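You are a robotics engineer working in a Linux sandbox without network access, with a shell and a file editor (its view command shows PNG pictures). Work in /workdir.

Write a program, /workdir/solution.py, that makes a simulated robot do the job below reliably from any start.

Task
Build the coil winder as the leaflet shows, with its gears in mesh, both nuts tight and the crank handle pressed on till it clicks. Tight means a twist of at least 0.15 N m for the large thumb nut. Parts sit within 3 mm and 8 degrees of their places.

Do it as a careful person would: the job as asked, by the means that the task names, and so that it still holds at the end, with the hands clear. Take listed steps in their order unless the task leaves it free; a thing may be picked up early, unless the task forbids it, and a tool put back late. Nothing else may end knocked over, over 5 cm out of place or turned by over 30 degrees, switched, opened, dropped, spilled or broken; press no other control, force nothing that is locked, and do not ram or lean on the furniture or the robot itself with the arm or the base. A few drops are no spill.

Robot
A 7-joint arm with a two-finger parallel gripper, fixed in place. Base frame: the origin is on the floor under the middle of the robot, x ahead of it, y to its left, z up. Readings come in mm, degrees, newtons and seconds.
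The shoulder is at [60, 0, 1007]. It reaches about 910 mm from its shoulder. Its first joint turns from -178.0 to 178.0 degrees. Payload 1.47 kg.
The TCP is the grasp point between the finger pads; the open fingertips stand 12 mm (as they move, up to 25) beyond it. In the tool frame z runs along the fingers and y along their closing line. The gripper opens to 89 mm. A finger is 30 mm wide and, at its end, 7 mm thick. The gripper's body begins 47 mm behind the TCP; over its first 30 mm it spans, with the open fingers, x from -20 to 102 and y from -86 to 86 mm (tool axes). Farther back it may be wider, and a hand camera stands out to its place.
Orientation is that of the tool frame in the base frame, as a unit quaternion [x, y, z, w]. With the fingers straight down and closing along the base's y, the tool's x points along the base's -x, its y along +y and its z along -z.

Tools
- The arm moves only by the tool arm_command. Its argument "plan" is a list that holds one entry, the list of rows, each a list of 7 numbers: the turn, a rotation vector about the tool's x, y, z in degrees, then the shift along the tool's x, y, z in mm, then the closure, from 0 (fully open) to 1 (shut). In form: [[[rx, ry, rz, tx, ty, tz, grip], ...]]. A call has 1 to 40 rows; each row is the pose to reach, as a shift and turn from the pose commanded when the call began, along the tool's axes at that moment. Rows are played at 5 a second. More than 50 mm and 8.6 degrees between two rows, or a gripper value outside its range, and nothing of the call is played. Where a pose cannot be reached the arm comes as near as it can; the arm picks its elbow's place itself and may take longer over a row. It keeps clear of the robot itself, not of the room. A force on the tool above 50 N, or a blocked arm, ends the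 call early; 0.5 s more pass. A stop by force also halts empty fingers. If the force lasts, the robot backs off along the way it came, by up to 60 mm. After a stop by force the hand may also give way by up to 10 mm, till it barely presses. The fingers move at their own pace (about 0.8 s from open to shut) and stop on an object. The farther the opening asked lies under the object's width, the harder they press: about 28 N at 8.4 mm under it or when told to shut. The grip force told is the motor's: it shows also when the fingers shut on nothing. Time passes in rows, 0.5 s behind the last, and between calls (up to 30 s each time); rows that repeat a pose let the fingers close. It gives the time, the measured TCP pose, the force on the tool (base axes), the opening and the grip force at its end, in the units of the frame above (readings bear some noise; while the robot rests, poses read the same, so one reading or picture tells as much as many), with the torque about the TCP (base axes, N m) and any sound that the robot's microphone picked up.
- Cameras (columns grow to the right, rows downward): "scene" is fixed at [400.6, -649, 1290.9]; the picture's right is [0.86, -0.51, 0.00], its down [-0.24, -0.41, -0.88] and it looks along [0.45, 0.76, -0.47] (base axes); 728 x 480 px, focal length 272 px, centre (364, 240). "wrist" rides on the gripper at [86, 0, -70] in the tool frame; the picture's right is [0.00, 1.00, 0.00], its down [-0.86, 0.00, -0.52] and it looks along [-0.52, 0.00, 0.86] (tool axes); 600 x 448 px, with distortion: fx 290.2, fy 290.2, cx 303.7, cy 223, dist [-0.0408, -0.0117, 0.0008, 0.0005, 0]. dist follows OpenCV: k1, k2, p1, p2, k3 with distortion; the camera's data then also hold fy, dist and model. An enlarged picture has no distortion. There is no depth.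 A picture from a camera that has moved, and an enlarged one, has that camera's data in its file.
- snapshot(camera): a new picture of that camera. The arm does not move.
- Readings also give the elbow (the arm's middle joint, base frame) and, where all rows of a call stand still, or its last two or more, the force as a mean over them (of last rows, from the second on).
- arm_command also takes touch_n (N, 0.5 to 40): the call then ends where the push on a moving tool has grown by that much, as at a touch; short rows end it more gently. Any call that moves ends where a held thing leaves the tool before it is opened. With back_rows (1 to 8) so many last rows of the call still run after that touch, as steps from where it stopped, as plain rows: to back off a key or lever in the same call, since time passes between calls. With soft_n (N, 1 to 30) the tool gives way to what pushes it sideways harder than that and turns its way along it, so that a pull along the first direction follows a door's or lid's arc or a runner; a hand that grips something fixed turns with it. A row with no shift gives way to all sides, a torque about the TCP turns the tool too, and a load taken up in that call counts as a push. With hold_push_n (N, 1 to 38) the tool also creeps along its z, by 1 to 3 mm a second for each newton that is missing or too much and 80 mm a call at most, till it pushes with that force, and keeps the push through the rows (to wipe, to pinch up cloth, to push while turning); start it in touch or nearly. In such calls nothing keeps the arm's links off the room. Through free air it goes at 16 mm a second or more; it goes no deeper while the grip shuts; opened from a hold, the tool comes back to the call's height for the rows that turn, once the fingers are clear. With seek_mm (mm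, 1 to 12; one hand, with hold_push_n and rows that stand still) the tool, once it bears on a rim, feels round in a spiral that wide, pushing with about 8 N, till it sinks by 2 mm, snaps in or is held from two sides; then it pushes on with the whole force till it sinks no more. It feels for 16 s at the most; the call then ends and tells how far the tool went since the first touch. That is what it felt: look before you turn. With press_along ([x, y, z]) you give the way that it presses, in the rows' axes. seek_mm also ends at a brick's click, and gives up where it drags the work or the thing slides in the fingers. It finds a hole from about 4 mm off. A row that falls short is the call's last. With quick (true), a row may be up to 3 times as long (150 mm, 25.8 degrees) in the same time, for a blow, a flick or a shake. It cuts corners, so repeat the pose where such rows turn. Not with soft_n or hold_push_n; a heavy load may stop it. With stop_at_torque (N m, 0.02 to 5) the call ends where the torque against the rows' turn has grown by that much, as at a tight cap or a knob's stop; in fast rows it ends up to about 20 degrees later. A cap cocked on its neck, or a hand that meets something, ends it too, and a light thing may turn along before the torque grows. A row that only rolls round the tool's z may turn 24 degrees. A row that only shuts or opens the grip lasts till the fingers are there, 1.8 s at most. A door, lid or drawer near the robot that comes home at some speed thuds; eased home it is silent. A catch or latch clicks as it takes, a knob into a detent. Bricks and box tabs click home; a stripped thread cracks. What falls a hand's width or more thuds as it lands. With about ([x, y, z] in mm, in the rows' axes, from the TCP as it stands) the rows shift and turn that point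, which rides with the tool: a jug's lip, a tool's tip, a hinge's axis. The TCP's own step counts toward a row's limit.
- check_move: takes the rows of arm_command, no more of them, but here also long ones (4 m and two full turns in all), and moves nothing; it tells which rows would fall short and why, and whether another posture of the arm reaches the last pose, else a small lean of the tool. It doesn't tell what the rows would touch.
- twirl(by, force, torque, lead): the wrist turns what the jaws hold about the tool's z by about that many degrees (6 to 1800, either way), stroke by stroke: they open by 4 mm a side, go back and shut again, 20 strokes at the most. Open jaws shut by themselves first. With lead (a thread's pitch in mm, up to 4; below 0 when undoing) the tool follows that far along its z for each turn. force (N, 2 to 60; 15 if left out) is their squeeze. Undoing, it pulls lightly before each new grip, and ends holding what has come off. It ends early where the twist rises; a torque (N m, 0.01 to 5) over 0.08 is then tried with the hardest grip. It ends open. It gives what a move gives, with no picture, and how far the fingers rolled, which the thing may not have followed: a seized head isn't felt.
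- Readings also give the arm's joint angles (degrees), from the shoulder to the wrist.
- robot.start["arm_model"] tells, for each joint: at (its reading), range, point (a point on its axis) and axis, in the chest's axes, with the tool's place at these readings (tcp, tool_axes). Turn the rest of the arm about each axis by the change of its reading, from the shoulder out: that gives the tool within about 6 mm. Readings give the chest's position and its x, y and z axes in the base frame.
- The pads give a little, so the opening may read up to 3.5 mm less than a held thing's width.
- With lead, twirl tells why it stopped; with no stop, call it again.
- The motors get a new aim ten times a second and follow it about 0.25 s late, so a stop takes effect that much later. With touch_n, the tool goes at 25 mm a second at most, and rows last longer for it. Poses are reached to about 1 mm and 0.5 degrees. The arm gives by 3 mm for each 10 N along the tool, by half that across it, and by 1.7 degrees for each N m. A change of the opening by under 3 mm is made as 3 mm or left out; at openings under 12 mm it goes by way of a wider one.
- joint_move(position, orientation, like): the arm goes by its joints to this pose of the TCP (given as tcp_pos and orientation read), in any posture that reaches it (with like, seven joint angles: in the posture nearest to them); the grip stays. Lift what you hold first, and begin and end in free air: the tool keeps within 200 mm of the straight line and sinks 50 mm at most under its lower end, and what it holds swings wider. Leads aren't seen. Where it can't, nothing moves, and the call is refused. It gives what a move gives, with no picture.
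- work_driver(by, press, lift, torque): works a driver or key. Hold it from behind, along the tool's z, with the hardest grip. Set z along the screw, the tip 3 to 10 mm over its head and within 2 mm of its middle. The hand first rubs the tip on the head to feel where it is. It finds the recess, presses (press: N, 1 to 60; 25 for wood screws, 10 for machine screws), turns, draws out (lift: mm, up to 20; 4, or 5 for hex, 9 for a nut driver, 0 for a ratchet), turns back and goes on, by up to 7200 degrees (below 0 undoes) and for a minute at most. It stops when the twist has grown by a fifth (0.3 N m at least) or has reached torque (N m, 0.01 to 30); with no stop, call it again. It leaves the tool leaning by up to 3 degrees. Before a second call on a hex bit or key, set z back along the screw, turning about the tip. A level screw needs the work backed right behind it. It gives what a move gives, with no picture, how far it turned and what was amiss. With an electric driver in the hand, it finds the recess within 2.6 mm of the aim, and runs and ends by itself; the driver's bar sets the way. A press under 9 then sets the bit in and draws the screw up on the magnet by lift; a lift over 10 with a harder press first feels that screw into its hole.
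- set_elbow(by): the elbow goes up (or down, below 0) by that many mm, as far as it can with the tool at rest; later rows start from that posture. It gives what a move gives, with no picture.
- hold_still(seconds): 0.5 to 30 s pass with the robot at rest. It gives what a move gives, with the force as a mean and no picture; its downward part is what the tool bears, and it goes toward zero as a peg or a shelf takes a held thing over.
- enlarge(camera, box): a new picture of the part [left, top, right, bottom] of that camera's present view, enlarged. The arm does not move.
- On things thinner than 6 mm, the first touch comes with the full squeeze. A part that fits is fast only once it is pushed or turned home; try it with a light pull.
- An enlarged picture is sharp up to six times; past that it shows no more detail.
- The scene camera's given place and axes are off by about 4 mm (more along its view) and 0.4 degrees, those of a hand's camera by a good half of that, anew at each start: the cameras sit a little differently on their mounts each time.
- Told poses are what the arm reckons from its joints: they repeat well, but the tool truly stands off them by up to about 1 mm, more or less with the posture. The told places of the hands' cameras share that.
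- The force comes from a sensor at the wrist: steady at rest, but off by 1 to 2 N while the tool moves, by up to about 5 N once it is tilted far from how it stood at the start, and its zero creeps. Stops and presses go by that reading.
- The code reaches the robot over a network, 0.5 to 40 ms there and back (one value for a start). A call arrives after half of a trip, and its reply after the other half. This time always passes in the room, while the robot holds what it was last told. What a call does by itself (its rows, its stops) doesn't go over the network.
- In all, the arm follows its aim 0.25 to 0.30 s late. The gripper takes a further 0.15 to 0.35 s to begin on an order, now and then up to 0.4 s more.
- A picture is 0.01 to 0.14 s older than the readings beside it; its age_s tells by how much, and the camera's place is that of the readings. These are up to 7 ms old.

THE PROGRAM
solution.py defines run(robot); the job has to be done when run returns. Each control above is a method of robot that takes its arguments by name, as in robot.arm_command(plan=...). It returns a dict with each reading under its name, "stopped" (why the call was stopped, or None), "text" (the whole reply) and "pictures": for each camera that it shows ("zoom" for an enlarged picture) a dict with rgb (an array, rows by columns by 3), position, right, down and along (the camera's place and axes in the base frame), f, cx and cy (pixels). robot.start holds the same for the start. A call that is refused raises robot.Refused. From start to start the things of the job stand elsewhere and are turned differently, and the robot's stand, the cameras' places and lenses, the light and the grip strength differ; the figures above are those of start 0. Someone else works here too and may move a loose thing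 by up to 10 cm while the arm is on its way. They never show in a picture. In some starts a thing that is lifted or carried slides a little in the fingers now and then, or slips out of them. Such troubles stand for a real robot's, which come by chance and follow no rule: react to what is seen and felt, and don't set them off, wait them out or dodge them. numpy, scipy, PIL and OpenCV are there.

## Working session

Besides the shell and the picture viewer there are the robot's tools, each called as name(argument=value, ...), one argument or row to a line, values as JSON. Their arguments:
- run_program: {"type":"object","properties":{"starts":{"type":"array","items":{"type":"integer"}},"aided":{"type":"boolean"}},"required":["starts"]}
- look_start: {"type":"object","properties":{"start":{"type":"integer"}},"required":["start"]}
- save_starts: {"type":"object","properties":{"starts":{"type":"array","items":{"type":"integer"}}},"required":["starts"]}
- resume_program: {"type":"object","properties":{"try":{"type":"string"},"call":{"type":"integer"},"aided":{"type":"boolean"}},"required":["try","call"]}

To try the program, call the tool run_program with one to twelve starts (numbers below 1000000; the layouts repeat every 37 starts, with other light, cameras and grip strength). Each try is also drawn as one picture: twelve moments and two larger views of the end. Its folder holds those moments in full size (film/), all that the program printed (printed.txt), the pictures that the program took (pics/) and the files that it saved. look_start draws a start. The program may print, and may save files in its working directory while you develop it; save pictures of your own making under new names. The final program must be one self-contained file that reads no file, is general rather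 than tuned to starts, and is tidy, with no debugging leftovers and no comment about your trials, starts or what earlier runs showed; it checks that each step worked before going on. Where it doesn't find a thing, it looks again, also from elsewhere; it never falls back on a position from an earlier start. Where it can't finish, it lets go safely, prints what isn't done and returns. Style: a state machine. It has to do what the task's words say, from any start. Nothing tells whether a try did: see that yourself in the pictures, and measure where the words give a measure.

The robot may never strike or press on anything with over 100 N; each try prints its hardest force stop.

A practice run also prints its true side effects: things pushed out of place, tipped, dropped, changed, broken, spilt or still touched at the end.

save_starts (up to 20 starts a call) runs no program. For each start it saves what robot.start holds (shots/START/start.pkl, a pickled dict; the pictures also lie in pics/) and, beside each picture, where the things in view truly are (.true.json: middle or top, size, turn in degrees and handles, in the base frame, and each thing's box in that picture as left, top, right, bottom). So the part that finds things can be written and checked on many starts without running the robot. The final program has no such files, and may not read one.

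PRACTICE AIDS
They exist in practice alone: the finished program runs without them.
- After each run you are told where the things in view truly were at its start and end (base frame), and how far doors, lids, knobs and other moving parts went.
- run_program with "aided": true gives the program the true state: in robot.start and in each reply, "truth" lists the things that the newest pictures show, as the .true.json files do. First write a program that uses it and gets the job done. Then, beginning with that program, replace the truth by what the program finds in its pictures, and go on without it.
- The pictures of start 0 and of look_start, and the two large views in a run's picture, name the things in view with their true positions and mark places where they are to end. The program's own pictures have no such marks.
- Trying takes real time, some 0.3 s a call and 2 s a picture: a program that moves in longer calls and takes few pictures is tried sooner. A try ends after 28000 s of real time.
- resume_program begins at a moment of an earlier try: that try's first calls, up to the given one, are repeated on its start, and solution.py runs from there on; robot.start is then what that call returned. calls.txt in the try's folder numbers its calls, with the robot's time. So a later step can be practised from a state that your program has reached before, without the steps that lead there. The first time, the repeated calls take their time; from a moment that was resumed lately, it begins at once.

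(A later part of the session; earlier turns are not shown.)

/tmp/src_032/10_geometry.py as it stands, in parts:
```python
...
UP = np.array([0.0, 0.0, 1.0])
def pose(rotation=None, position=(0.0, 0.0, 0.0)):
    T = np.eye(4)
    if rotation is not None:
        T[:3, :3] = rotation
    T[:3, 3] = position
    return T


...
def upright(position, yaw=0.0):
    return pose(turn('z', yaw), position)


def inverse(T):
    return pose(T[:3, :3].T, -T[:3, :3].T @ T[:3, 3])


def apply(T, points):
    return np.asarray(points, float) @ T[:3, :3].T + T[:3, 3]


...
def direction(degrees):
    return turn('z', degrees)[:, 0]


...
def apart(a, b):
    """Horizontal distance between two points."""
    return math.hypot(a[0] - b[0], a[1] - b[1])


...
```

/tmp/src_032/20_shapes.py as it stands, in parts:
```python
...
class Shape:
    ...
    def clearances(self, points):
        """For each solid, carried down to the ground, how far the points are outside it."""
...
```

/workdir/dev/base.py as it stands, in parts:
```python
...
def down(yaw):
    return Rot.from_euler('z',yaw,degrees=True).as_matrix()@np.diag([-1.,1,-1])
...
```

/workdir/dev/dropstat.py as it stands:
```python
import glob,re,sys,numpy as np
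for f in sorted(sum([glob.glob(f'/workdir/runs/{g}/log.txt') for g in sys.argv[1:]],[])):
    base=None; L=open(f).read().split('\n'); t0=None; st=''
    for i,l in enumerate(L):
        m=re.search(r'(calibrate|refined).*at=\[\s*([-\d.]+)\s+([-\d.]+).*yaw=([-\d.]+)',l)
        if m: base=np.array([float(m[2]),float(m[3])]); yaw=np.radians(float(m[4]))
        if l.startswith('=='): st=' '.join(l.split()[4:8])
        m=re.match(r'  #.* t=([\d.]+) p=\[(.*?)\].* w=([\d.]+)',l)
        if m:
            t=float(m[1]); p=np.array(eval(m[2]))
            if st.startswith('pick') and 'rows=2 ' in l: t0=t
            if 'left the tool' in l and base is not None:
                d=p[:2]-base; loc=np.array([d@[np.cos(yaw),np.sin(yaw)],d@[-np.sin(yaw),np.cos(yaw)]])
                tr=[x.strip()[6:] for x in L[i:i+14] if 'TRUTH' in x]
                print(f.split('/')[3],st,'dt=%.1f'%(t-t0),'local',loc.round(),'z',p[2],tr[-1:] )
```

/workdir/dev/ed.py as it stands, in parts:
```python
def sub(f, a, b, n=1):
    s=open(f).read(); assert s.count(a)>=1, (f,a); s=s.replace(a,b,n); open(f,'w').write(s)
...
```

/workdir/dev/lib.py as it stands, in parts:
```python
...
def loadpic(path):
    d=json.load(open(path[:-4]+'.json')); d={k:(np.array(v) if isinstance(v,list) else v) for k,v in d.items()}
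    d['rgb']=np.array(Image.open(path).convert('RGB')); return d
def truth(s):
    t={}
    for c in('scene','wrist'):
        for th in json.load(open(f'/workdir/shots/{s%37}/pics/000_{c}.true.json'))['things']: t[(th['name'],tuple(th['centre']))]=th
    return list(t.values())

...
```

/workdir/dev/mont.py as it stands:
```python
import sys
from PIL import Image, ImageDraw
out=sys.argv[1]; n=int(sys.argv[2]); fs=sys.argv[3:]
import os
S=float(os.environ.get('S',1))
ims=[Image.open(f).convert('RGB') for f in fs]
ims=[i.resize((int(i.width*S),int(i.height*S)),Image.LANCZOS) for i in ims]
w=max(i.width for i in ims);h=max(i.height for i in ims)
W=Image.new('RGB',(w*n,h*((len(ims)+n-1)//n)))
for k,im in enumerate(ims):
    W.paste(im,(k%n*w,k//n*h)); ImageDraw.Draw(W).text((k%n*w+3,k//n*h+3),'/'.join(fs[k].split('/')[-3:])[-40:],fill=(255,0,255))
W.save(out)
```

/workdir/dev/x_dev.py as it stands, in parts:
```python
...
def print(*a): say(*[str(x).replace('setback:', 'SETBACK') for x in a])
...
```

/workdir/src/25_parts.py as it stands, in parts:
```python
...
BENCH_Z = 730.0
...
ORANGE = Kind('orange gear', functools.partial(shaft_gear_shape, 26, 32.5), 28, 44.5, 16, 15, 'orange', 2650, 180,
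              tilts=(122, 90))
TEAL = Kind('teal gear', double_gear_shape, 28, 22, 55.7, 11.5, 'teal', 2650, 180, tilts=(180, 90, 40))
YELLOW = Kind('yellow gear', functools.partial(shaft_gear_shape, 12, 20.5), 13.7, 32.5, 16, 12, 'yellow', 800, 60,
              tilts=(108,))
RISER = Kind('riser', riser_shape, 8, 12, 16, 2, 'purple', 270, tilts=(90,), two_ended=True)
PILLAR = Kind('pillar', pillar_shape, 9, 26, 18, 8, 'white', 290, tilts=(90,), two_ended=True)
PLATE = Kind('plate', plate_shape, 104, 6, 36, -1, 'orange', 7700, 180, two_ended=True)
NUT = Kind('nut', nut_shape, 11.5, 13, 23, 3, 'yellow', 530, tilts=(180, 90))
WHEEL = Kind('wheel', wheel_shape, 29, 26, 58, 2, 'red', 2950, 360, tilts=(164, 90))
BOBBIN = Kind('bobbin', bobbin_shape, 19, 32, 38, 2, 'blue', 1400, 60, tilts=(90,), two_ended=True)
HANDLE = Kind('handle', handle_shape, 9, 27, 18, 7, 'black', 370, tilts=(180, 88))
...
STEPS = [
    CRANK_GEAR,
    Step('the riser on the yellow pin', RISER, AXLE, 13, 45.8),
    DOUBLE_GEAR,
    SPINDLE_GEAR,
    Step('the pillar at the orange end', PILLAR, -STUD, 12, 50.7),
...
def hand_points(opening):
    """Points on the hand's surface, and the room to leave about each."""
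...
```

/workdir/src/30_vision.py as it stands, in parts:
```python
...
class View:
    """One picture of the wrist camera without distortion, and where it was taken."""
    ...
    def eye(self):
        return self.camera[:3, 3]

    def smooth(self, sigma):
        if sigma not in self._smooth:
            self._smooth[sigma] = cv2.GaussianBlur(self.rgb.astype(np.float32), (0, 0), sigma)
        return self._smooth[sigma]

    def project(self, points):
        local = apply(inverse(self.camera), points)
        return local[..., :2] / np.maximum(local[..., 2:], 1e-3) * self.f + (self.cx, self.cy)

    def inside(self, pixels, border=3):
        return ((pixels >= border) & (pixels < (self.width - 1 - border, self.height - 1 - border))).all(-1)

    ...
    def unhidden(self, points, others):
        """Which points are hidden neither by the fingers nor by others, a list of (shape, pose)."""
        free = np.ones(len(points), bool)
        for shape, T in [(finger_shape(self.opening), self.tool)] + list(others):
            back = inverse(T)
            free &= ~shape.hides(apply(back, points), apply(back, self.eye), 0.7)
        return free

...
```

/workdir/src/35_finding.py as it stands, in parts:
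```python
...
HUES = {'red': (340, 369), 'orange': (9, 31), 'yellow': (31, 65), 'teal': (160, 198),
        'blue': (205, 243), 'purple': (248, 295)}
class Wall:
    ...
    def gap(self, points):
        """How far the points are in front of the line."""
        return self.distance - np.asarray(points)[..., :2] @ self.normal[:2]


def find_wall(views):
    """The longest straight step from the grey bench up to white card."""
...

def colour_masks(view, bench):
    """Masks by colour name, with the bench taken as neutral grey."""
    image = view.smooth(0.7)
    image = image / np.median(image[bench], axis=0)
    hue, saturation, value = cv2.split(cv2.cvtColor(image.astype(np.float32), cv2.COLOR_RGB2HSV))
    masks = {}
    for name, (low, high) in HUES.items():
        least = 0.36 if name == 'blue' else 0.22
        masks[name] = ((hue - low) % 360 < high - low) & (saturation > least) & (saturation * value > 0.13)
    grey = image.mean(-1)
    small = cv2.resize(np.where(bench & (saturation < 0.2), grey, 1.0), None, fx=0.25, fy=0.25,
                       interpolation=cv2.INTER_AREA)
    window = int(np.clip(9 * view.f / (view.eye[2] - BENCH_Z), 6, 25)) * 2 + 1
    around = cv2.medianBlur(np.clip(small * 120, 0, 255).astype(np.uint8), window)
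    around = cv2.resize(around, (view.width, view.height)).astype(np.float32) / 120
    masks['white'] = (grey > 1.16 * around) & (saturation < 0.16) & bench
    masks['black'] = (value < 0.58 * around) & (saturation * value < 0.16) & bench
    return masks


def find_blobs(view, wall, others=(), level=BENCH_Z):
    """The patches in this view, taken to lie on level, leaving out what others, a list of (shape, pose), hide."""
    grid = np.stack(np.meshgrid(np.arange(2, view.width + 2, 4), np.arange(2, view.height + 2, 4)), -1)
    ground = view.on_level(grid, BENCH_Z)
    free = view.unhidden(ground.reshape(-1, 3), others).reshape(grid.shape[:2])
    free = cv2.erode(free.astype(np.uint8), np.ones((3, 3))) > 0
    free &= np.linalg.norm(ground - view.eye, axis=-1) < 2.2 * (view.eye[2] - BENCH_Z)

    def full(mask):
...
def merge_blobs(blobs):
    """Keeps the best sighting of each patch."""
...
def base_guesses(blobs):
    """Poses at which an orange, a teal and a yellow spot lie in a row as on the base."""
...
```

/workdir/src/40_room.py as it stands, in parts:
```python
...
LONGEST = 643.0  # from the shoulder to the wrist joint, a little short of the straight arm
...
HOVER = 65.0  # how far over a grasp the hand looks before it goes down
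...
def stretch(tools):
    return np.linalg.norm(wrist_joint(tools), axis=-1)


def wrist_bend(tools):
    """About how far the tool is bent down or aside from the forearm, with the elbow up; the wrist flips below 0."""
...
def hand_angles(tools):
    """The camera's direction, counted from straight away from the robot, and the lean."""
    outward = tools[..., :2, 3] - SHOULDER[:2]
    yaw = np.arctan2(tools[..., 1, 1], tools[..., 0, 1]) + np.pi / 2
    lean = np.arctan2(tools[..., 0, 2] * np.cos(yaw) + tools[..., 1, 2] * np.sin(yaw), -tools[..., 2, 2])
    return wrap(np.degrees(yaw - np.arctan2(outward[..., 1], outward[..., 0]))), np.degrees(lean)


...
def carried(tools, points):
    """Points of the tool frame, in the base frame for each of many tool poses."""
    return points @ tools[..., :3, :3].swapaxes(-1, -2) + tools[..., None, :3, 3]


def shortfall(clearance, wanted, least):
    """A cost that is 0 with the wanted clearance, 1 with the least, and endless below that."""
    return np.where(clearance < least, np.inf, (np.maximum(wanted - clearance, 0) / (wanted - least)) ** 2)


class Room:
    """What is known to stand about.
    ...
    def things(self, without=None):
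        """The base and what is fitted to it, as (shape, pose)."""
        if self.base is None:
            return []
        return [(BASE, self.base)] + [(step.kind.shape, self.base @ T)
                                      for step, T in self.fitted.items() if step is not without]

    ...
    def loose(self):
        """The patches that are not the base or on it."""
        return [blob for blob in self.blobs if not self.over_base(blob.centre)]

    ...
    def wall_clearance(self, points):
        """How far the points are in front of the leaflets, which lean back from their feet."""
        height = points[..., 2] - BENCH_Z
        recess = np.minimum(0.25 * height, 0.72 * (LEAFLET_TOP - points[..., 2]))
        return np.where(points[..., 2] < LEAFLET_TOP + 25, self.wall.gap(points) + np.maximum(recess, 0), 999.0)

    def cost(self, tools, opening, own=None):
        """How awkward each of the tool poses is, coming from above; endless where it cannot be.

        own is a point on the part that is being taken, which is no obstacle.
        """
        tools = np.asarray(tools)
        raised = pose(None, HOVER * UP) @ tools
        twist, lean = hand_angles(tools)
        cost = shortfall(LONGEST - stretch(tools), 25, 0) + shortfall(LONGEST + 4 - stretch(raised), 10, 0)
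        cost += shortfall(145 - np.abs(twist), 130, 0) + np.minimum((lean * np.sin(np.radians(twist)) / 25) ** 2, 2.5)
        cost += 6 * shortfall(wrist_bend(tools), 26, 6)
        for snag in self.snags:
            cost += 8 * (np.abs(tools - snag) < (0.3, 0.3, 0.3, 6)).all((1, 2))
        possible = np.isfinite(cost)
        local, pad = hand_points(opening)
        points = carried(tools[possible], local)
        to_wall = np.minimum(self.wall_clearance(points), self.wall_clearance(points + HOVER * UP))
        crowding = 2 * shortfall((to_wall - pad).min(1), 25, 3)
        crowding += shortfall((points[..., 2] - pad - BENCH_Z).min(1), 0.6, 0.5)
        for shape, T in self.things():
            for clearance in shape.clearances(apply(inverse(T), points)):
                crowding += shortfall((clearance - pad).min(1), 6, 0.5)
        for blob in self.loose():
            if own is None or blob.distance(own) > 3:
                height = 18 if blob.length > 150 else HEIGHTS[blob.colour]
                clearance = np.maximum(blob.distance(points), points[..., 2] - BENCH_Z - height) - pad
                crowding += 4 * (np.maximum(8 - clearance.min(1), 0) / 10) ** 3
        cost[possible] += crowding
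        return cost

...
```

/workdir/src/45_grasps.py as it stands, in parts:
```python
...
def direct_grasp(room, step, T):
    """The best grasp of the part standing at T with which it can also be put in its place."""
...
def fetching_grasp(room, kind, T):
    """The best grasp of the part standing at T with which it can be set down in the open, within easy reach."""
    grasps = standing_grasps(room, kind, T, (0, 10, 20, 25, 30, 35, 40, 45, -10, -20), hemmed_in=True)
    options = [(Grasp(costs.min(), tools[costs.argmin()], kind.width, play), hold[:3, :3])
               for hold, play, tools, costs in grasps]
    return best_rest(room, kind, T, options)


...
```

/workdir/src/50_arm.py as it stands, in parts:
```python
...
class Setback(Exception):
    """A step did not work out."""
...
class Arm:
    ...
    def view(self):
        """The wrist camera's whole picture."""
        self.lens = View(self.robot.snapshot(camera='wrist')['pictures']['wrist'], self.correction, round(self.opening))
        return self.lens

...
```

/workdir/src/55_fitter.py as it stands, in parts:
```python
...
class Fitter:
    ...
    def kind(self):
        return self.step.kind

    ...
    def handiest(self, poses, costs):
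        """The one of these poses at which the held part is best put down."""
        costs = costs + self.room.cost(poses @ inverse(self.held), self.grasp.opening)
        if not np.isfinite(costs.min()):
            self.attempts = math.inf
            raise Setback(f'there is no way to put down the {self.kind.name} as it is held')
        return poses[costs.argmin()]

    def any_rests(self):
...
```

```bash
cd /workdir && cat > dev/t2.py <<'E'
exec(open('/workdir/dev/lib.py').read())
import os
run='040_start32'
fs=sorted(glob.glob(f'/workdir/runs/{run}/pics/*_wrist.png'))
views=[View(loadpic(f),np.eye(4),89) for f in fs if int(os.path.basename(f)[:3])>0][:7]
room=Room(); room.wall=find_wall(views)
room.base=upright((576,363,BENCH_Z),-86)
for st in STEPS[:6]: room.fitted[st]=upright((st.x,0,st.seat),0)
sv=[View(loadpic(f'/workdir/runs/{run}/pics/{n}_wrist.png'),np.eye(4),89) for n in (244,246,249,251,253,255,257)]
room.blobs=merge_blobs([b for v in sv for b in find_blobs(v,room.wall,room.things())])
print([(b.colour,b.centre[:2].round(),round(b.length)) for b in room.loose() if b.centre[1]>-150])
step=STEPS[6]
T=upright((624,110,742),-89)
g=direct_grasp(room,step,T); print('direct',g.cost,g.tool[:3,3],hand_angles(g.tool))
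f=fetching_grasp(room,PLATE,T); print('fetch',f.cost, f.tool is not None and (f.tool[:3,3],hand_angles(f.tool)))
if f.rests: print('then',direct_grasp(room,step,f.rests[0][0]).cost, f.rests[0][0][:3,3])
seats,_=room.seats(step)
def terms(tool,opening):
    tools=tool[None]; raised=pose(None,HOVER*UP)@tools; tw,le=hand_angles(tools)
    local,pad=hand_points(opening); pts=carried(tools,local)
    w=np.minimum(room.wall_clearance(pts),room.wall_clearance(pts+HOVER*UP))
    th=[min((c-pad).min() for c in sh.clearances(apply(inverse(X),pts))) for sh,X in room.things()]
    return dict(stretch=LONGEST-stretch(tools),raised=LONGEST+4-stretch(raised),twist=tw,bend=wrist_bend(tools),wall=(w-pad).min(),things=np.round(th,1),cost=room.cost(tools,opening))
hold=inverse(T)@g.tool
for s in seats:
    for op in (45,50): print(op,terms(s@hold,op))
E
python3 dev/t2.py
```

```text
[('yellow', array([569., -46.]), 25), ('blue', array([418., 347.]), 44), ('red', array([536., 183.]), 61), ('black', array([529.,  26.]), 26), ('black', array([655.,   4.]), 35), ('yellow', array([620.,  72.]), 14), ('yellow', array([597., 164.]), 17), ('yellow', array([621., 146.]), 12), ('orange', array([620., 110.]), 207), ('yellow', array([359.,  22.]), 28), ('yellow', array([599.,  57.]), 19), ('yellow', array([303., 619.]), 61), ('black', array([657.,  44.]), 40), ('yellow', array([300., 709.]), 42), ('white', array([664., 135.]), 31), ('black', array([657., 144.]), 51), ('black', array([652., 254.]), 49), ('black', array([661., 333.]), 47)]
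direct 10.551938654639667 [621.75  97.74 768.16] (np.float64(-98.87010277859213), np.float64(-15.178400232573797))
fetch inf False
45 {'stretch': array([157.29]), 'raised': array([156.46]), 'twist': array([-120.28]), 'bend': array([29.34]), 'wall': np.float64(58.340718901563434), 'things': array([18.4, 20.3, 21.2,  0.5, 13.6, 73.5, 45.2]), 'cost': array([1.92])}
50 {'stretch': array([157.29]), 'raised': array([156.46]), 'twist': array([-120.28]), 'bend': array([29.34]), 'wall': np.float64(56.68223769721169), 'things': array([20.6, 21.1, 23. ,  0.6, 15.5, 74.3, 45.2]), 'cost': array([1.91])}
45 {'stretch': array([8.93]), 'raised': array([5.22]), 'twist': array([58.05]), 'bend': array([88.41]), 'wall': np.float64(23.805644204427985), 'things': array([18.4, 10.6, 33.4,  0.5, 24.1, 45.2, 73.5]), 'cost': array([2.01])}
50 {'stretch': array([8.93]), 'raised': array([5.22]), 'twist': array([58.05]), 'bend': array([88.41]), 'wall': np.float64(23.805644204427985), 'things': array([20.6, 10.7, 34.8,  0.6, 25.7, 45.2, 74.3]), 'cost': array([2.])}
```

```bash
cd /workdir && cat >> dev/t2.py <<'E'
for n in (216,237,280):
    v=View(loadpic(f'/workdir/runs/{run}/pics/{n}_wrist.png'),np.eye(4),50)
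    print(n,[(b.colour,b.centre[:2].round(),round(b.length),round(b.area),round(b.doubt,1)) for b in find_blobs(v,room.wall,room.things()) if b.colour=='orange'])
E
python3 dev/t2.py | tail -3; S=0.8 python3 dev/mont.py dev/m.png 2 runs/040_start32/pics/216_wrist.png runs/040_start32/pics/237_wrist.png
```

```text
216 [('orange', array([620., 110.]), 207, 7713, np.float64(0.3))]
237 [('orange', array([635., 154.]), 47, 174, np.float64(0.5)), ('orange', array([616., 171.]), 62, 451, np.float64(0.3))]
280 []
```

View /workdir/dev/m.png

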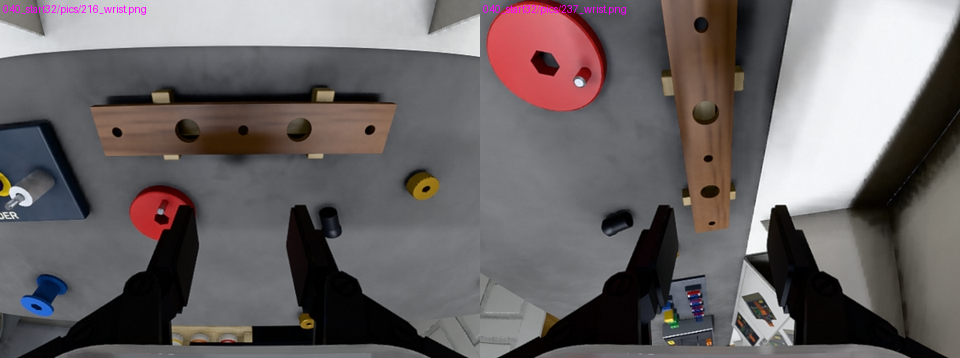

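```bash
cd /workdir && cat > dev/t3.py <<'E'
exec(open('/workdir/dev/lib.py').read())
import os
from multiprocessing import Pool
def one(run):
    fs=[f for f in sorted(glob.glob(f'{run}/pics/*_wrist.png')) if int(os.path.basename(f)[:3])>0]
    wall=find_wall([View(loadpic(f),np.eye(4),89) for f in fs[:7]])
    out=[]
    global colour_masks
    for f in fs:
        def spy(view,bench):
            c=view.smooth(0.7)[bench]; tint=np.ptp(c,axis=1)/(c.max(1)+5)
            a=np.median(c,0); b=np.median(c[tint<=max(0.25,np.percentile(tint,20))],0)
            out.append((f,a,b,np.mean(tint>0.25))); return {}
        colour_masks=spy
        find_blobs(View(loadpic(f),np.eye(4),50),wall)
    return out
runs=sorted(glob.glob('/workdir/runs/039_*')+glob.glob('/workdir/runs/040_*')+glob.glob('/workdir/runs/032_*'))
with Pool(4) as p: R=p.map(one,runs)
for run,o in zip(runs,R):
    cast=np.median([np.ptp(a)/a.max() for f,a,b,s in o[:7]])
    d=np.array([np.ptp(a/b) for f,a,b,s in o]); k=d.argmax()
    print(os.path.basename(run),'cast %.2f'%cast,'n',len(o),'>0.04:',(d>.04).sum(),'worst %.2f'%d[k],os.path.basename(o[k][0]),o[k][1].round(),o[k][2].round(),'%.2f'%o[k][3])
E
nproc; time python3 dev/t3.py
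```

```text
2
032_start112 cast 0.07 n 46 >0.04: 4 worst 0.07 241_wrist.png [141. 139. 144.] [141. 144. 154.] 0.32
032_start113 cast 0.03 n 56 >0.04: 6 worst 0.08 499_wrist.png [133. 126. 127.] [133. 134. 137.] 0.23
032_start114 cast 0.05 n 49 >0.04: 3 worst 0.09 444_wrist.png [138. 136. 137.] [132. 136. 142.] 0.26
032_start115 cast 0.04 n 57 >0.04: 2 worst 0.09 264_wrist.png [156. 149. 148.] [158. 160. 166.] 0.39
032_start116 cast 0.01 n 53 >0.04: 2 worst 0.05 559_wrist.png [160. 158. 157.] [157. 158. 163.] 0.21
032_start117 cast 0.02 n 48 >0.04: 9 worst 0.14 452_wrist.png [125. 112. 112.] [114. 113. 116.] 0.36
032_start118 cast 0.15 n 48 >0.04: 1 worst 0.06 503_wrist.png [118. 119. 128.] [118. 127. 138.] 0.34
032_start119 cast 0.14 n 50 >0.04: 1 worst 0.04 485_wrist.png [131. 135. 145.] [133. 143. 154.] 0.30
032_start120 cast 0.11 n 54 >0.04: 5 worst 0.09 546_wrist.png [143. 142. 148.] [143. 154. 163.] 0.33
032_start121 cast 0.05 n 53 >0.04: 6 worst 0.08 251_wrist.png [146. 135. 131.] [142. 138. 138.] 0.20
032_start122 cast 0.14 n 50 >0.04: 3 worst 0.08 218_wrist.png [112. 118. 117.] [114. 123. 129.] 0.33
032_start123 cast 0.07 n 53 >0.04: 2 worst 0.13 366_wrist.png [138. 133. 131.] [129. 136. 140.] 0.20
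039_start20 cast 0.11 n 47 >0.04: 0 worst 0.04 220_wrist.png [110. 114. 119.] [113. 118. 126.] 0.31
039_start21 cast 0.02 n 51 >0.04: 4 worst 0.06 431_wrist.png [135. 128. 126.] [136. 138. 135.] 0.22
039_start22 cast 0.08 n 83 >0.04: 1 worst 0.10 353_wrist.png [140. 138. 141.] [138. 144. 154.] 0.25
039_start23 cast 0.03 n 52 >0.04: 5 worst 0.06 261_wrist.png [155. 154. 153.] [152. 156. 160.] 0.19
039_start24 cast 0.04 n 49 >0.04: 6 worst 0.09 183_wrist.png [115. 108. 113.] [112. 114. 120.] 0.22
039_start25 cast 0.10 n 61 >0.04: 6 worst 0.08 575_wrist.png [138. 137. 142.] [138. 145. 154.] 0.27
039_start26 cast 0.10 n 69 >0.04: 1 worst 0.05 505_wrist.png [137. 141. 146.] [138. 147. 154.] 0.25
039_start27 cast 0.14 n 49 >0.04: 3 worst 0.11 428_wrist.png [145. 139. 144.] [149. 155. 168.] 0.32
040_start28 cast 0.05 n 68 >0.04: 7 worst 0.10 640_wrist.png [135. 123. 117.] [135. 131. 129.] 0.28
040_start29 cast 0.07 n 57 >0.04: 2 worst 0.05 522_wrist.png [143. 147. 146.] [145. 154. 156.] 0.25
040_start30 cast 0.02 n 55 >0.04: 6 worst 0.06 254_wrist.png [153. 148. 145.] [154. 153. 155.] 0.37
040_start31 cast 0.05 n 52 >0.04: 7 worst 0.09 232_wrist.png [116. 116. 113.] [117. 120. 124.] 0.46
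040_start32 cast 0.05 n 72 >0.04: 8 worst 0.18 280_wrist.png [96. 82. 84.] [91. 93. 96.] 0.37
040_start33 cast 0.17 n 51 >0.04: 1 worst 0.05 571_wrist.png [136. 142. 159.] [143. 157. 173.] 0.34
040_start34 cast 0.06 n 53 >0.04: 5 worst 0.06 271_wrist.png [96. 96. 99.] [ 94.  98. 103.] 0.20
040_start35 cast 0.03 n 52 >0.04: 6 worst 0.10 253_wrist.png [119. 109. 104.] [117. 116. 114.] 0.46
040_start36 cast 0.02 n 50 >0.04: 6 worst 0.08 441_wrist.png [150. 148. 144.] [145. 149. 151.] 0.17
real	1m12.545s
user	2m16.538s
sys	0m5.668s
```

```bash
cd /workdir && cat dev/ed.py && python3 - <<'E'
exec(open('/workdir/dev/ed.py').read())
def rep(path, old, new):
    s=open(path).read(); assert s.count(old)==1,(path,old,s.count(old)); open(path,'w').write(s.replace(old,new))
rep('/workdir/src/35_finding.py','''    """Masks by colour name, with the bench taken as neutral grey."""
    image = view.smooth(0.7)
    image = image / np.median(image[bench], axis=0)
''','''    """Masks by colour name, with the bench between the coloured things taken as neutral grey."""
    image = view.smooth(0.7)
    colours = image[bench]
    tint = np.ptp(colours, axis=1) / (colours.max(1) + 5)
    image = image / np.median(colours[tint <= max(0.27, np.percentile(tint, 25))], axis=0)
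''')
rep('/workdir/src/40_room.py','''    def cost(self, tools, opening, own=None):
        """How awkward each of the tool poses is, coming from above; endless where it cannot be.

        own is a point on the part that is being taken, which is no obstacle.
        """
        tools = np.asarray(tools)
        raised = pose(None, HOVER * UP) @ tools
        twist, lean = hand_angles(tools)
        cost = shortfall(LONGEST - stretch(tools), 25, 0) + shortfall(LONGEST + 4 - stretch(raised), 10, 0)
        cost += shortfall(145 - np.abs(twist), 130, 0) + np.minimum((lean * np.sin(np.radians(twist)) / 25) ** 2, 2.5)
        cost += 6 * shortfall(wrist_bend(tools), 26, 6)
        for snag in self.snags:
            cost += 8 * (np.abs(tools - snag) < (0.3, 0.3, 0.3, 6)).all((1, 2))
        possible = np.isfinite(cost)
        local, pad = hand_points(opening)
        points = carried(tools[possible], local)
''','''    def cost(self, tools, opening, own=None, slack=0.0):
        """How awkward each of the tool poses is, coming from above; endless where it cannot be.

        own is a point on the part that is being taken, which is no obstacle. slack (mm, degrees) eases every limit.
        """
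        tools = np.asarray(tools)
        raised = pose(None, HOVER * UP) @ tools
        twist, lean = hand_angles(tools)
        cost = shortfall(LONGEST - stretch(tools), 25, -slack) + shortfall(LONGEST + 4 - stretch(raised), 10, -slack)
        cost += shortfall(145 - np.abs(twist), 130, -slack) + 6 * shortfall(wrist_bend(tools), 26, 6 - slack)
        cost += np.minimum((lean * np.sin(np.radians(twist)) / 25) ** 2, 2.5)
        for snag in self.snags:
            cost += 8 * (np.abs(tools - snag) < (0.3, 0.3, 0.3, 6)).all((1, 2))
        possible = np.isfinite(cost)
        local, pad = hand_points(opening)
        points, pad = carried(tools[possible], local), pad - slack
''')
rep('/workdir/src/55_fitter.py','''        """The one of these poses at which the held part is best put down."""
        costs = costs + self.room.cost(poses @ inverse(self.held), self.grasp.opening)
        if not np.isfinite(costs.min()):
            self.attempts = math.inf
            raise Setback(f'there is no way to put down the {self.kind.name} as it is held')
        return poses[costs.argmin()]
''','''        """The one of these poses at which the held part is best put down, with some slack if none will do without."""
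        for slack in (0.0, 1.5):
            totals = costs + self.room.cost(poses @ inverse(self.held), self.grasp.opening, slack=slack)
            if np.isfinite(totals.min()):
                return poses[totals.argmin()]
        self.attempts = math.inf
        raise Setback(f'there is no way to put down the {self.kind.name} as it is held')
''')
E
python3 dev/t2.py | tail -8 | cut -c1-260; cat dev/build.sh
```

```text
def sub(f, a, b, n=1):
    s=open(f).read(); assert s.count(a)>=1, (f,a); s=s.replace(a,b,n); open(f,'w').write(s)
def cut(f, a, b, new):
    s=open(f).read(); i=s.index(a); j=s.index(b,i) if b else len(s); open(f,'w').write(s[:i]+new+s[j:])
fetch inf False
45 {'stretch': array([157.29]), 'raised': array([156.46]), 'twist': array([-120.28]), 'bend': array([29.34]), 'wall': np.float64(58.340718901563434), 'things': array([18.4, 20.3, 21.2,  0.5, 13.6, 73.5, 45.2]), 'cost': array([1.92])}
50 {'stretch': array([157.29]), 'raised': array([156.46]), 'twist': array([-120.28]), 'bend': array([29.34]), 'wall': np.float64(56.68223769721169), 'things': array([20.6, 21.1, 23. ,  0.6, 15.5, 74.3, 45.2]), 'cost': array([1.91])}
45 {'stretch': array([8.93]), 'raised': array([5.22]), 'twist': array([58.05]), 'bend': array([88.41]), 'wall': np.float64(23.805644204427985), 'things': array([18.4, 10.6, 33.4,  0.5, 24.1, 45.2, 73.5]), 'cost': array([2.01])}
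50 {'stretch': array([8.93]), 'raised': array([5.22]), 'twist': array([58.05]), 'bend': array([88.41]), 'wall': np.float64(23.805644204427985), 'things': array([20.6, 10.7, 34.8,  0.6, 25.7, 45.2, 74.3]), 'cost': array([2.])}
216 [('orange', array([620., 110.]), 208, 7768, np.float64(0.3))]
237 [('orange', array([624.,  99.]), 207, 7574, np.float64(2.6))]
280 [('orange', array([624.,  99.]), 206, 7566, np.float64(2.6))]
#!/bin/bash
# build.sh [extra.py ...]: concatenates src into solution.py (extras are appended and may override run)
cd /workdir
python3 - "$@" <<'P'
import sys,glob
fs=sorted(glob.glob('src/*.py'))+sys.argv[1:]
parts=[open(f).read().strip('\n') for f in fs]
open('solution.py','w').write('\n\n\n'.join(parts)+'\n')
P
python3 -m py_compile solution.py && wc -l solution.py
```

```bash
cd /workdir && cat > dev/t4.py <<'E'
exec(open('/workdir/dev/lib.py').read())
import os
from multiprocessing import Pool
new=colour_masks
src=open('/workdir/keep/src_039/35_finding.py').read()
ns=dict(globals()); exec(src[src.index('def colour_masks'):src.index('def find_blobs')],ns); old=ns['colour_masks']
def one(run):
    global colour_masks
    fs=[f for f in sorted(glob.glob(f'{run}/pics/*_wrist.png')) if int(os.path.basename(f)[:3])>0][:7]
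    views=[View(loadpic(f),np.eye(4),89) for f in fs]; wall=find_wall(views); res=[]
    for m in (old,new):
        colour_masks=m
        res.append(merge_blobs([b for v in views for b in find_blobs(v,wall)]))
    a,b=res; out=[]
    for X,Y,s in ((a,b,'-'),(b,a,'+')):
        for x in X:
            if -200<x.centre[1] and not any(y.colour==x.colour and apart(x.centre,y.centre)<3 and .8<x.area/y.area<1.25 for y in Y):
                out.append(f'{s}{x.colour}{x.centre[:2].round().astype(int)}a{x.area:.0f}g{wall.gap(x.centre):.0f}')
    return os.path.basename(run),len(base_guesses(a)),len(base_guesses(b)),out
runs=sorted(glob.glob('/workdir/runs/039_*')+glob.glob('/workdir/runs/040_*')+glob.glob('/workdir/runs/032_*')+glob.glob('/workdir/runs/031_*'))
with Pool(2) as p:
    for r in p.map(one,runs):
        if r[3] or r[1]!=r[2]: print(*r)
E
python3 dev/t4.py
```

```text
031_start83 1 1 ['+white[464 319]a174g121', '+red[931 -93]a93g82', '+yellow[444   2]a92g360']
031_start84 1 1 ['-white[267 311]a158g278']
031_start85 1 1 ['-yellow[574 255]a212g140', '+yellow[574 255]a269g140']
031_start87 1 1 ['-white[570 253]a124g160']
031_start88 1 1 ['-black[514 612]a93g265']
031_start89 1 1 ['-white[ 614 -195]a126g55']
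031_start90 1 1 ['-blue[656 250]a98g68', '-white[400 202]a380g324', '-white[401 174]a129g323', '+yellow[613 291]a94g111', '+white[401 203]a296g323', '+white[401 174]a101g323']
031_start91 1 1 ['-white[579 -22]a237g147', '-orange[511 181]a277g215', '+orange[511 181]a552g215']
031_start93 1 1 ['-white[569 320]a415g150', '+white[568 316]a314g152']
032_start112 1 1 ['-blue[572  41]a1253g242', '+blue[571  41]a956g242']
032_start113 1 1 ['-yellow[449 196]a326g221', '-orange[476 371]a544g194', '+yellow[449 194]a440g221']
032_start114 1 1 ['+yellow[728 144]a92g48']
032_start116 1 1 ['-white[584 388]a357g85', '+white[578 388]a321g90', '+white[227 568]a176g209']
032_start118 1 1 ['-white[ 611 -155]a732g16', '+white[ 613 -157]a715g15']
032_start119 1 1 ['+white[671 -12]a324g4']
032_start120 1 1 ['-white[ 92 468]a420g271', '-yellow[770 135]a92g34', '-white[460 147]a104g243', '+white[ 96 472]a368g266']
032_start121 1 1 ['-orange[402 370]a393g140', '-yellow[645 223]a147g64', '-white[268 311]a118g277', '+yellow[642 223]a116g65', '+orange[402 370]a609g140', '+blue[816 -63]a308g135', '+white[269 310]a90g278']
032_start122 1 1 ['-blue[-285  793]a141g357', '+blue[-290  792]a114g361']
032_start123 1 1 ['-yellow[293  14]a93g380', '+black[560 358]a94g113']
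039_start21 1 1 ['-black[709 142]a287g172', '-blue[586 345]a103g115', '+yellow[518 440]a92g97']
039_start22 1 1 ['-yellow[444 175]a364g178', '+yellow[444 174]a456g178']
039_start23 1 1 ['-blue[472 -94]a1167g203', '+blue[472 -95]a838g203']
039_start24 1 1 ['-blue[616 114]a92g113', '-yellow[ 582 -102]a164g147', '+yellow[619 223]a90g109', '+yellow[ 582 -102]a221g147']
039_start27 1 1 ['-black[ 538 -158]a177g137', '-black[653 124]a187g22', '+white[633 235]a141g42', '+blue[ 537 -157]a93g138']
040_start28 1 1 ['-yellow[699  -9]a92g77', '-yellow[419 421]a104g359', '-yellow[679  83]a152g98', '-yellow[684 -27]a198g92', '+yellow[680 -27]a93g96', '+yellow[698  -9]a121g78', '+yellow[649 344]a92g129', '+yellow[674  81]a119g102']
040_start29 1 1 ['-blue[ 739 -126]a166g244', '-white[589 197]a356g120', '-white[282 591]a151g57', '+blue[ 742 -123]a136g240', '+white[558 241]a201g111', '+white[584 211]a374g114', '+yellow[ 21 713]a98g154', '+blue[ 728 -120]a400g248', '+black[562 348]a90g32', '+white[282 596]a107g53']
040_start31 1 1 ['+black[622 158]a91g57']
040_start32 1 1 ['+black[ 583 -172]a96g86']
040_start33 1 1 ['-red[ 585 -121]a154g138', '-white[500  92]a186g223', '-white[605 207]a103g118', '-white[578 358]a108g145', '+red[ 590 -120]a93g133']
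040_start34 1 1 ['-white[567 -86]a239g54', '-yellow[554 -54]a122g66', '-blue[495 294]a92g127', '+yellow[555 -48]a126g66', '+white[562 -82]a209g59']
040_start35 1 1 ['-white[378 599]a181g298']
040_start36 1 1 ['-blue[475 311]a476g203', '+blue[549 326]a141g129', '+blue[445 305]a286g233']
```

```bash
cd /workdir && python3 dev/dropstat.py '023_*' '024_*' '028_*' '029_*' '030_*' '031_*' '032_*' 2>/dev/null | cut -c1-170
```

```text
023_start3 pick the pillar at dt=1.7 local [-68. -82.] z 830.3 []
023_start5 set_down the handle on dt=6.3 local [-208.  239.] z 858.0 ['black crank handle [758.0, -3.0, 743.0] yaw 20.0 tilt 0']
024_start13 pick the top plate dt=1.8 local [-314.   19.] z 830.4 []
024_start16 aim the wheel on dt=3.6 local [216. -29.] z 826.4 []
024_start19 aim the yellow gear dt=5.0 local [ 83. -34.] z 840.3 []
028_start13 aim the riser on dt=4.6 local [109. -40.] z 832.0 []
028_start3 aim the wheel on dt=5.3 local [ -31. -109.] z 827.5 []
028_start47 aim the yellow gear dt=3.6 local [-315.  -52.] z 841.1 []
028_start52 aim the yellow gear dt=3.3 local [ -35. -218.] z 841.5 []
028_start6 set_down the handle on dt=4.0 local [325.  76.] z 856.9 ['black crank handle [568.0, 175.0, 739.0] yaw 42.0 tilt 87']
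029_start37 pick the nut at dt=1.4 local [314. -31.] z 816.0 []
029_start41 aim the teal gear dt=4.4 local [105. -73.] z 835.6 []
029_start41 aim the teal gear dt=4.9 local [106.   1.] z 835.9 []
029_start41 aim the yellow gear dt=4.2 local [ 136. -107.] z 839.6 []
029_start41 set_down the yellow gear dt=3.7 local [ 206. -118.] z 835.0 ['yellow spindle gear [-391.0, 612.0, 16.0] yaw 7.0 tilt 0']
029_start43 pick the riser on dt=1.6 local [-186.   82.] z 821.2 []
029_start48 aim the riser on dt=3.7 local [-107.  -49.] z 829.2 []
029_start48 pick the yellow gear dt=1.6 local [159.  45.] z 832.7 []
029_start51 aim the handle on dt=4.1 local [ 107. -125.] z 856.4 []
029_start51 pick the handle on dt=1.7 local [112. -92.] z 821.3 ['black crank handle [532.0, 150.0, 739.0] yaw 105.0 tilt 87']
030_start76 aim the teal gear dt=4.3 local [-180.  -10.] z 839.5 []
030_start81 pick the top plate dt=1.8 local [247.  48.] z 825.9 []
030_start81 pick the nut at dt=1.5 local [207. -29.] z 815.7 []
030_start81 pick the nut at dt=1.3 local [ -94. -105.] z 811.5 []
031_start84 aim the pillar at dt=8.1 local [89. -2.] z 833.9 ['white pillar [417.0, 176.0, 743.0] yaw -3.0 tilt 0']
031_start87 aim the nut at dt=6.0 local [-236.   75.] z 831.0 []
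031_start89 aim the pillar at dt=4.2 local [-71. -32.] z 837.7 []
031_start89 aim the wheel on dt=9.0 local [109.  66.] z 825.2 []
031_start89 pick the handle on dt=1.4 local [367.  99.] z 822.0 []
032_start115 aim the pillar at dt=7.1 local [107. -41.] z 837.8 []
```

```bash
cd /workdir && cat > dev/t5.py <<'E'
exec(open('/workdir/dev/lib.py').read())
import os
from multiprocessing import Pool
BOB={28:(502,154),29:(742,-123),30:(440,-9),31:(471,-132),32:(421,349),33:(541,100),34:(421,-43),35:(388,-194),36:(399,-156)}
BAS={28:(644,345,-46),29:(603,242,-49),30:(498,201,56),31:(566,263,-75),32:(576,363,-86),33:(611,408,-92),34:(480,248,-175),35:(478,133,-86),36:(468,360,11)}
def places(s):
    if s in BOB: return BOB[s],BAS[s]
    if s%37>19: return None
    t=truth(s); b=[x for x in t if 'bobbin' in x['name']]; a=[x for x in t if 'winder base' in x['name']]
    if not a or not b: return None
    return b[0]['centre'][:2],(*a[0]['centre'][:2],a[0]['yaw'])
def one(run):
    s=int(run.split('start')[1]); P=places(s)
    if not P: return None
    global colour_masks
    fs=[f for f in sorted(glob.glob(f'{run}/pics/*_wrist.png')) if int(os.path.basename(f)[:3])>0][:7]
    views=[View(loadpic(f),np.eye(4),89) for f in fs]; wall=find_wall(views)
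    bob=np.array([[*P[0],762]])+np.array([13*direction(a) for a in range(0,360,20)])
    bas=apply(upright((*P[1][:2],742),P[1][2]),[(x,y,0) for x in range(-95,96,10) for y in (-22,22,38)])
    B=[];A=[]
    def spy(view,bench):
        image=view.smooth(0.7); c=image[bench]; tint=np.ptp(c,axis=1)/(c.max(1)+5)
        image=image/np.median(c[tint<=max(0.27,np.percentile(tint,25))],axis=0)
        hsv=cv2.cvtColor(image.astype(np.float32),cv2.COLOR_RGB2HSV)
        for pts,L in ((bob,B),(bas,A)):
            u=view.project(pts)
            if view.inside(u).all() and view.unhidden(pts,()).all() and apart(pts[0],view.eye)<1.0*(view.eye[2]-730):
                u=u.round().astype(int); L.append(hsv[u[:,1],u[:,0]])
        return {}
    colour_masks=spy
    for v in views: find_blobs(v,wall)
    f=lambda L,q: ' '.join('h%.0f s%.2f v%.2f'%(np.median(x[:,0]),np.percentile(x[:,1],q),np.percentile(x[:,2],q)) for x in L[:2])
    return f'{s:4d} bobbin {f(B,25):36s} | base {f(A,90)}'
runs=sorted(glob.glob('/workdir/runs/040_*')+glob.glob('/workdir/runs/032_*')+glob.glob('/workdir/runs/031_*'))
with Pool(2) as p:
    for r in p.map(one,runs):
        if r: print(r)
E
python3 dev/t5.py
```

```text
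 111 bobbin h221 s0.56 v1.63 h219 s0.65 v1.66    | base h218 s0.17 v1.18 h218 s0.18 v1.18
  83 bobbin h220 s0.63 v1.74 h221 s0.58 v1.99    | base h217 s0.18 v1.12
  84 bobbin h222 s0.57 v1.51 h223 s0.50 v1.76    | base h218 s0.18 v1.15 h217 s0.21 v1.06
  85 bobbin h223 s0.48 v1.43 h222 s0.54 v1.49    | base h217 s0.19 v1.09 h217 s0.22 v1.03
  86 bobbin h220 s0.63 v1.71                     | base h218 s0.17 v1.19 h218 s0.17 v1.23
  87 bobbin h223 s0.46 v1.76 h221 s0.53 v1.63    | base h216 s0.22 v1.11 h217 s0.17 v1.12
  88 bobbin h221 s0.50 v1.73 h222 s0.53 v1.68    | base h217 s0.20 v1.09
  89 bobbin h222 s0.51 v1.68 h221 s0.34 v1.25    | base h216 s0.19 v1.10
  90 bobbin h220 s0.57 v1.70 h219 s0.49 v1.40    | base h216 s0.26 v1.01 h220 s0.15 v1.17
  91 bobbin h215 s0.33 v1.43 h215 s0.45 v1.31    | base h216 s0.23 v1.03 h216 s0.18 v1.14
  92 bobbin h223 s0.49 v1.40 h222 s0.47 v1.46    | base h215 s0.17 v1.11
  93 bobbin h222 s0.50 v1.50 h222 s0.52 v1.46    | base h217 s0.26 v0.94 h218 s0.16 v1.13
 112 bobbin h224 s0.36 v1.36 h224 s0.43 v1.43    | base h216 s0.17 v1.05 h218 s0.16 v1.17
 113 bobbin h220 s0.60 v1.73 h220 s0.62 v1.53    | base h216 s0.17 v1.19 h220 s0.15 v1.16
 114 bobbin h222 s0.53 v1.44 h228 s0.27 v1.39    | base h217 s0.17 v1.10
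 115 bobbin h219 s0.48 v1.44                     | base h216 s0.25 v0.97 h216 s0.15 v1.09
 116 bobbin h220 s0.39 v1.35 h217 s0.37 v1.33    | base h217 s0.20 v1.15
 117 bobbin h222 s0.50 v1.81 h221 s0.60 v1.58    | base h217 s0.24 v1.01 h217 s0.22 v1.04
 118 bobbin h223 s0.42 v1.68 h220 s0.62 v1.61    | base h218 s0.17 v1.16 h217 s0.19 v1.22
 119 bobbin h225 s0.42 v1.50 h221 s0.47 v1.42    | base h217 s0.23 v1.13
 120 bobbin h222 s0.50 v1.41 h223 s0.44 v1.50    | base h216 s0.17 v1.10
 121 bobbin h223 s0.51 v1.44 h223 s0.44 v1.51    | base h217 s0.16 v1.15 h217 s0.22 v1.03
 122 bobbin h222 s0.51 v1.53 h221 s0.55 v1.63    | base h217 s0.21 v1.09 h216 s0.24 v1.00
 123 bobbin h220 s0.60 v1.56 h219 s0.51 v1.48    | base h216 s0.15 v1.15 h217 s0.18 v1.21
  28 bobbin h219 s0.52 v1.61 h223 s0.40 v1.60    | base h218 s0.23 v1.04 h218 s0.15 v1.14
  29 bobbin h220 s0.33 v1.60                     | base h217 s0.18 v1.19 h216 s0.20 v1.03
  30 bobbin h222 s0.52 v1.60 h220 s0.63 v1.50    | base h218 s0.16 v1.15 h217 s0.20 v1.05
  31 bobbin h223 s0.44 v1.79 h219 s0.59 v1.55    | base h216 s0.19 v1.12 h219 s0.18 v1.17
  32 bobbin h222 s0.43 v1.64 h221 s0.53 v1.43    | base h218 s0.18 v1.20
  33 bobbin h223 s0.35 v1.54 h223 s0.43 v1.51    | base h216 s0.24 v1.01 h217 s0.20 v1.17
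  34 bobbin h220 s0.54 v1.78 h218 s0.69 v1.70    | base h215 s0.26 v1.11 h215 s0.20 v1.06
  35 bobbin h220 s0.64 v1.73 h218 s0.72 v1.74    | base h217 s0.23 v1.11 h217 s0.18 v1.12
  36 bobbin h220 s0.59 v1.59 h220 s0.62 v1.52    | base h217 s0.16 v1.11
```

```bash
cd /workdir && python3 - <<'E'
exec(open('/workdir/dev/ed.py').read())
sub('/workdir/src/35_finding.py','''    masks = {}
    for name, (low, high) in HUES.items():
        least = 0.36 if name == 'blue' else 0.22
        masks[name] = ((hue - low) % 360 < high - low) & (saturation > least) & (saturation * value > 0.13)
''','''    coloured = (saturation > 0.22) & (saturation * value > 0.13)
    masks = {name: coloured & ((hue - low) % 360 < high - low) for name, (low, high) in HUES.items()}
    masks['blue'] &= saturation * np.maximum(value, 1) > 0.36  # leaves out the dull blue of the base
''')
E
ls shots | tr '\n' ' '
```

```text
0 1 10 11 12 13 14 15 16 17 18 19 2 3 4 5 6 7 8 9 
```

save_starts(
  starts=[20,21,22,23,24,25,26,27,28,29,30,31,32,33,34,35,36],
)

```text
shots/20: start.pkl, pics/000_scene.true.json, pics/000_wrist.true.json
shots/21: start.pkl, pics/000_scene.true.json, pics/000_wrist.true.json
shots/22: start.pkl, pics/000_scene.true.json, pics/000_wrist.true.json
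shots/23: start.pkl, pics/000_scene.true.json, pics/000_wrist.true.json
shots/24: start.pkl, pics/000_scene.true.json, pics/000_wrist.true.json
shots/25: start.pkl, pics/000_scene.true.json, pics/000_wrist.true.json
shots/26: start.pkl, pics/000_scene.true.json, pics/000_wrist.true.json
shots/27: start.pkl, pics/000_scene.true.json, pics/000_wrist.true.json
shots/28: start.pkl, pics/000_scene.true.json, pics/000_wrist.true.json
shots/29: start.pkl, pics/000_scene.true.json, pics/000_wrist.true.json
shots/30: start.pkl, pics/000_scene.true.json, pics/000_wrist.true.json
shots/31: start.pkl, pics/000_scene.true.json, pics/000_wrist.true.json
shots/32: start.pkl, pics/000_scene.true.json, pics/000_wrist.true.json
shots/33: start.pkl, pics/000_scene.true.json, pics/000_wrist.true.json
shots/34: start.pkl, pics/000_scene.true.json, pics/000_wrist.true.json
shots/35: start.pkl, pics/000_scene.true.json, pics/000_wrist.true.json
shots/36: start.pkl, pics/000_scene.true.json, pics/000_wrist.true.json
```

```bash
cd /workdir && cat > dev/audit.py <<'E'
exec(open('/workdir/dev/lib.py').read())
import os,collections
from multiprocessing import Pool
NAMES = {ORANGE: 'crank gear', TEAL: 'double gear', YELLOW: 'spindle gear', RISER: 'purple riser', PILLAR: 'white pillar', PLATE: 'walnut top plate', NUT: 'large thumb nut', WHEEL: 'red hand wheel', BOBBIN: 'blue bobbin', HANDLE: 'crank handle'}
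def one(run):
    s=int(run.split('start')[1]); t=truth(s)
    fs=[f for f in sorted(glob.glob(f'{run}/pics/*_wrist.png')) if int(os.path.basename(f)[:3])>0][:7]
    views=[View(loadpic(f),np.eye(4),89) for f in fs]; wall=find_wall(views)
    blobs=merge_blobs([b for v in views for b in find_blobs(v,wall)]); out=[]
    for k,n in NAMES.items():
        for x in t:
            if n in x['name']:
                c=[b for b in blobs if b.colour==k.colour and apart(b.centre,np.array(x['centre']))<22]
                out.append((k.name,s,max([b.area/k.area for b in c],default=0)))
    return out
runs=sorted(sum([glob.glob('/workdir/runs/'+g) for g in sys.argv[1:]],[]))
D=collections.defaultdict(list)
with Pool(2) as p:
    for r in p.map(one,runs):
        for n,s,a in r: D[n].append((round(a,2),s))
for n,L in D.items(): L.sort(); print(n,len(L),'low',L[:5],'median',L[len(L)//2][0],'high',L[-3:])
E
python3 dev/audit.py '029_*' '030_*' '031_*' '032_*' '039_*' '040_*'
```

```text
orange gear 65 low [(0.79, 92), (0.83, 112), (0.84, 33), (0.85, 27), (0.85, 38)] median 0.9 high [(0.98, 120), (0.99, 29), (1.03, 83)]
teal gear 65 low [(0.89, 48), (0.9, 23), (0.91, 32), (0.91, 112), (0.92, 29)] median 0.97 high [(1.03, 114), (1.04, 24), (1.05, 40)]
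yellow gear 65 low [(0.61, 23), (0.61, 46), (0.62, 77), (0.63, 30), (0.63, 50)] median 0.71 high [(0.87, 35), (0.91, 51), (0.93, 88)]
riser 62 low [(0.59, 37), (0.62, 51), (0.64, 23), (0.64, 33), (0.65, 74)] median 0.87 high [(0.96, 76), (0.97, 42), (1.03, 92)]
pillar 126 low [(0.54, 29), (0.78, 79), (0.78, 80), (0.81, 27), (0.82, 43)] median 0.92 high [(1.17, 48), (1.2, 122), (1.26, 85)]
plate 65 low [(0.83, 115), (0.87, 92), (0.88, 78), (0.89, 21), (0.89, 113)] median 0.94 high [(0.98, 114), (0.99, 83), (1.01, 33)]
nut 130 low [(0.2, 28), (0.24, 51), (0.46, 54), (0.51, 85), (0.65, 21)] median 0.9 high [(1.09, 34), (1.09, 49), (1.12, 78)]
wheel 65 low [(0.9, 79), (0.92, 42), (0.92, 77), (0.92, 116), (0.93, 25)] median 0.96 high [(1.01, 87), (1.01, 118), (1.05, 31)]
bobbin 65 low [(0.32, 40), (0.82, 29), (0.84, 21), (0.87, 77), (0.87, 114)] median 1.17 high [(1.54, 89), (1.55, 82), (1.67, 35)]
handle 65 low [(0.49, 33), (0.52, 48), (0.56, 92), (0.57, 113), (0.6, 76)] median 0.85 high [(1.11, 87), (1.21, 88), (1.32, 34)]
```

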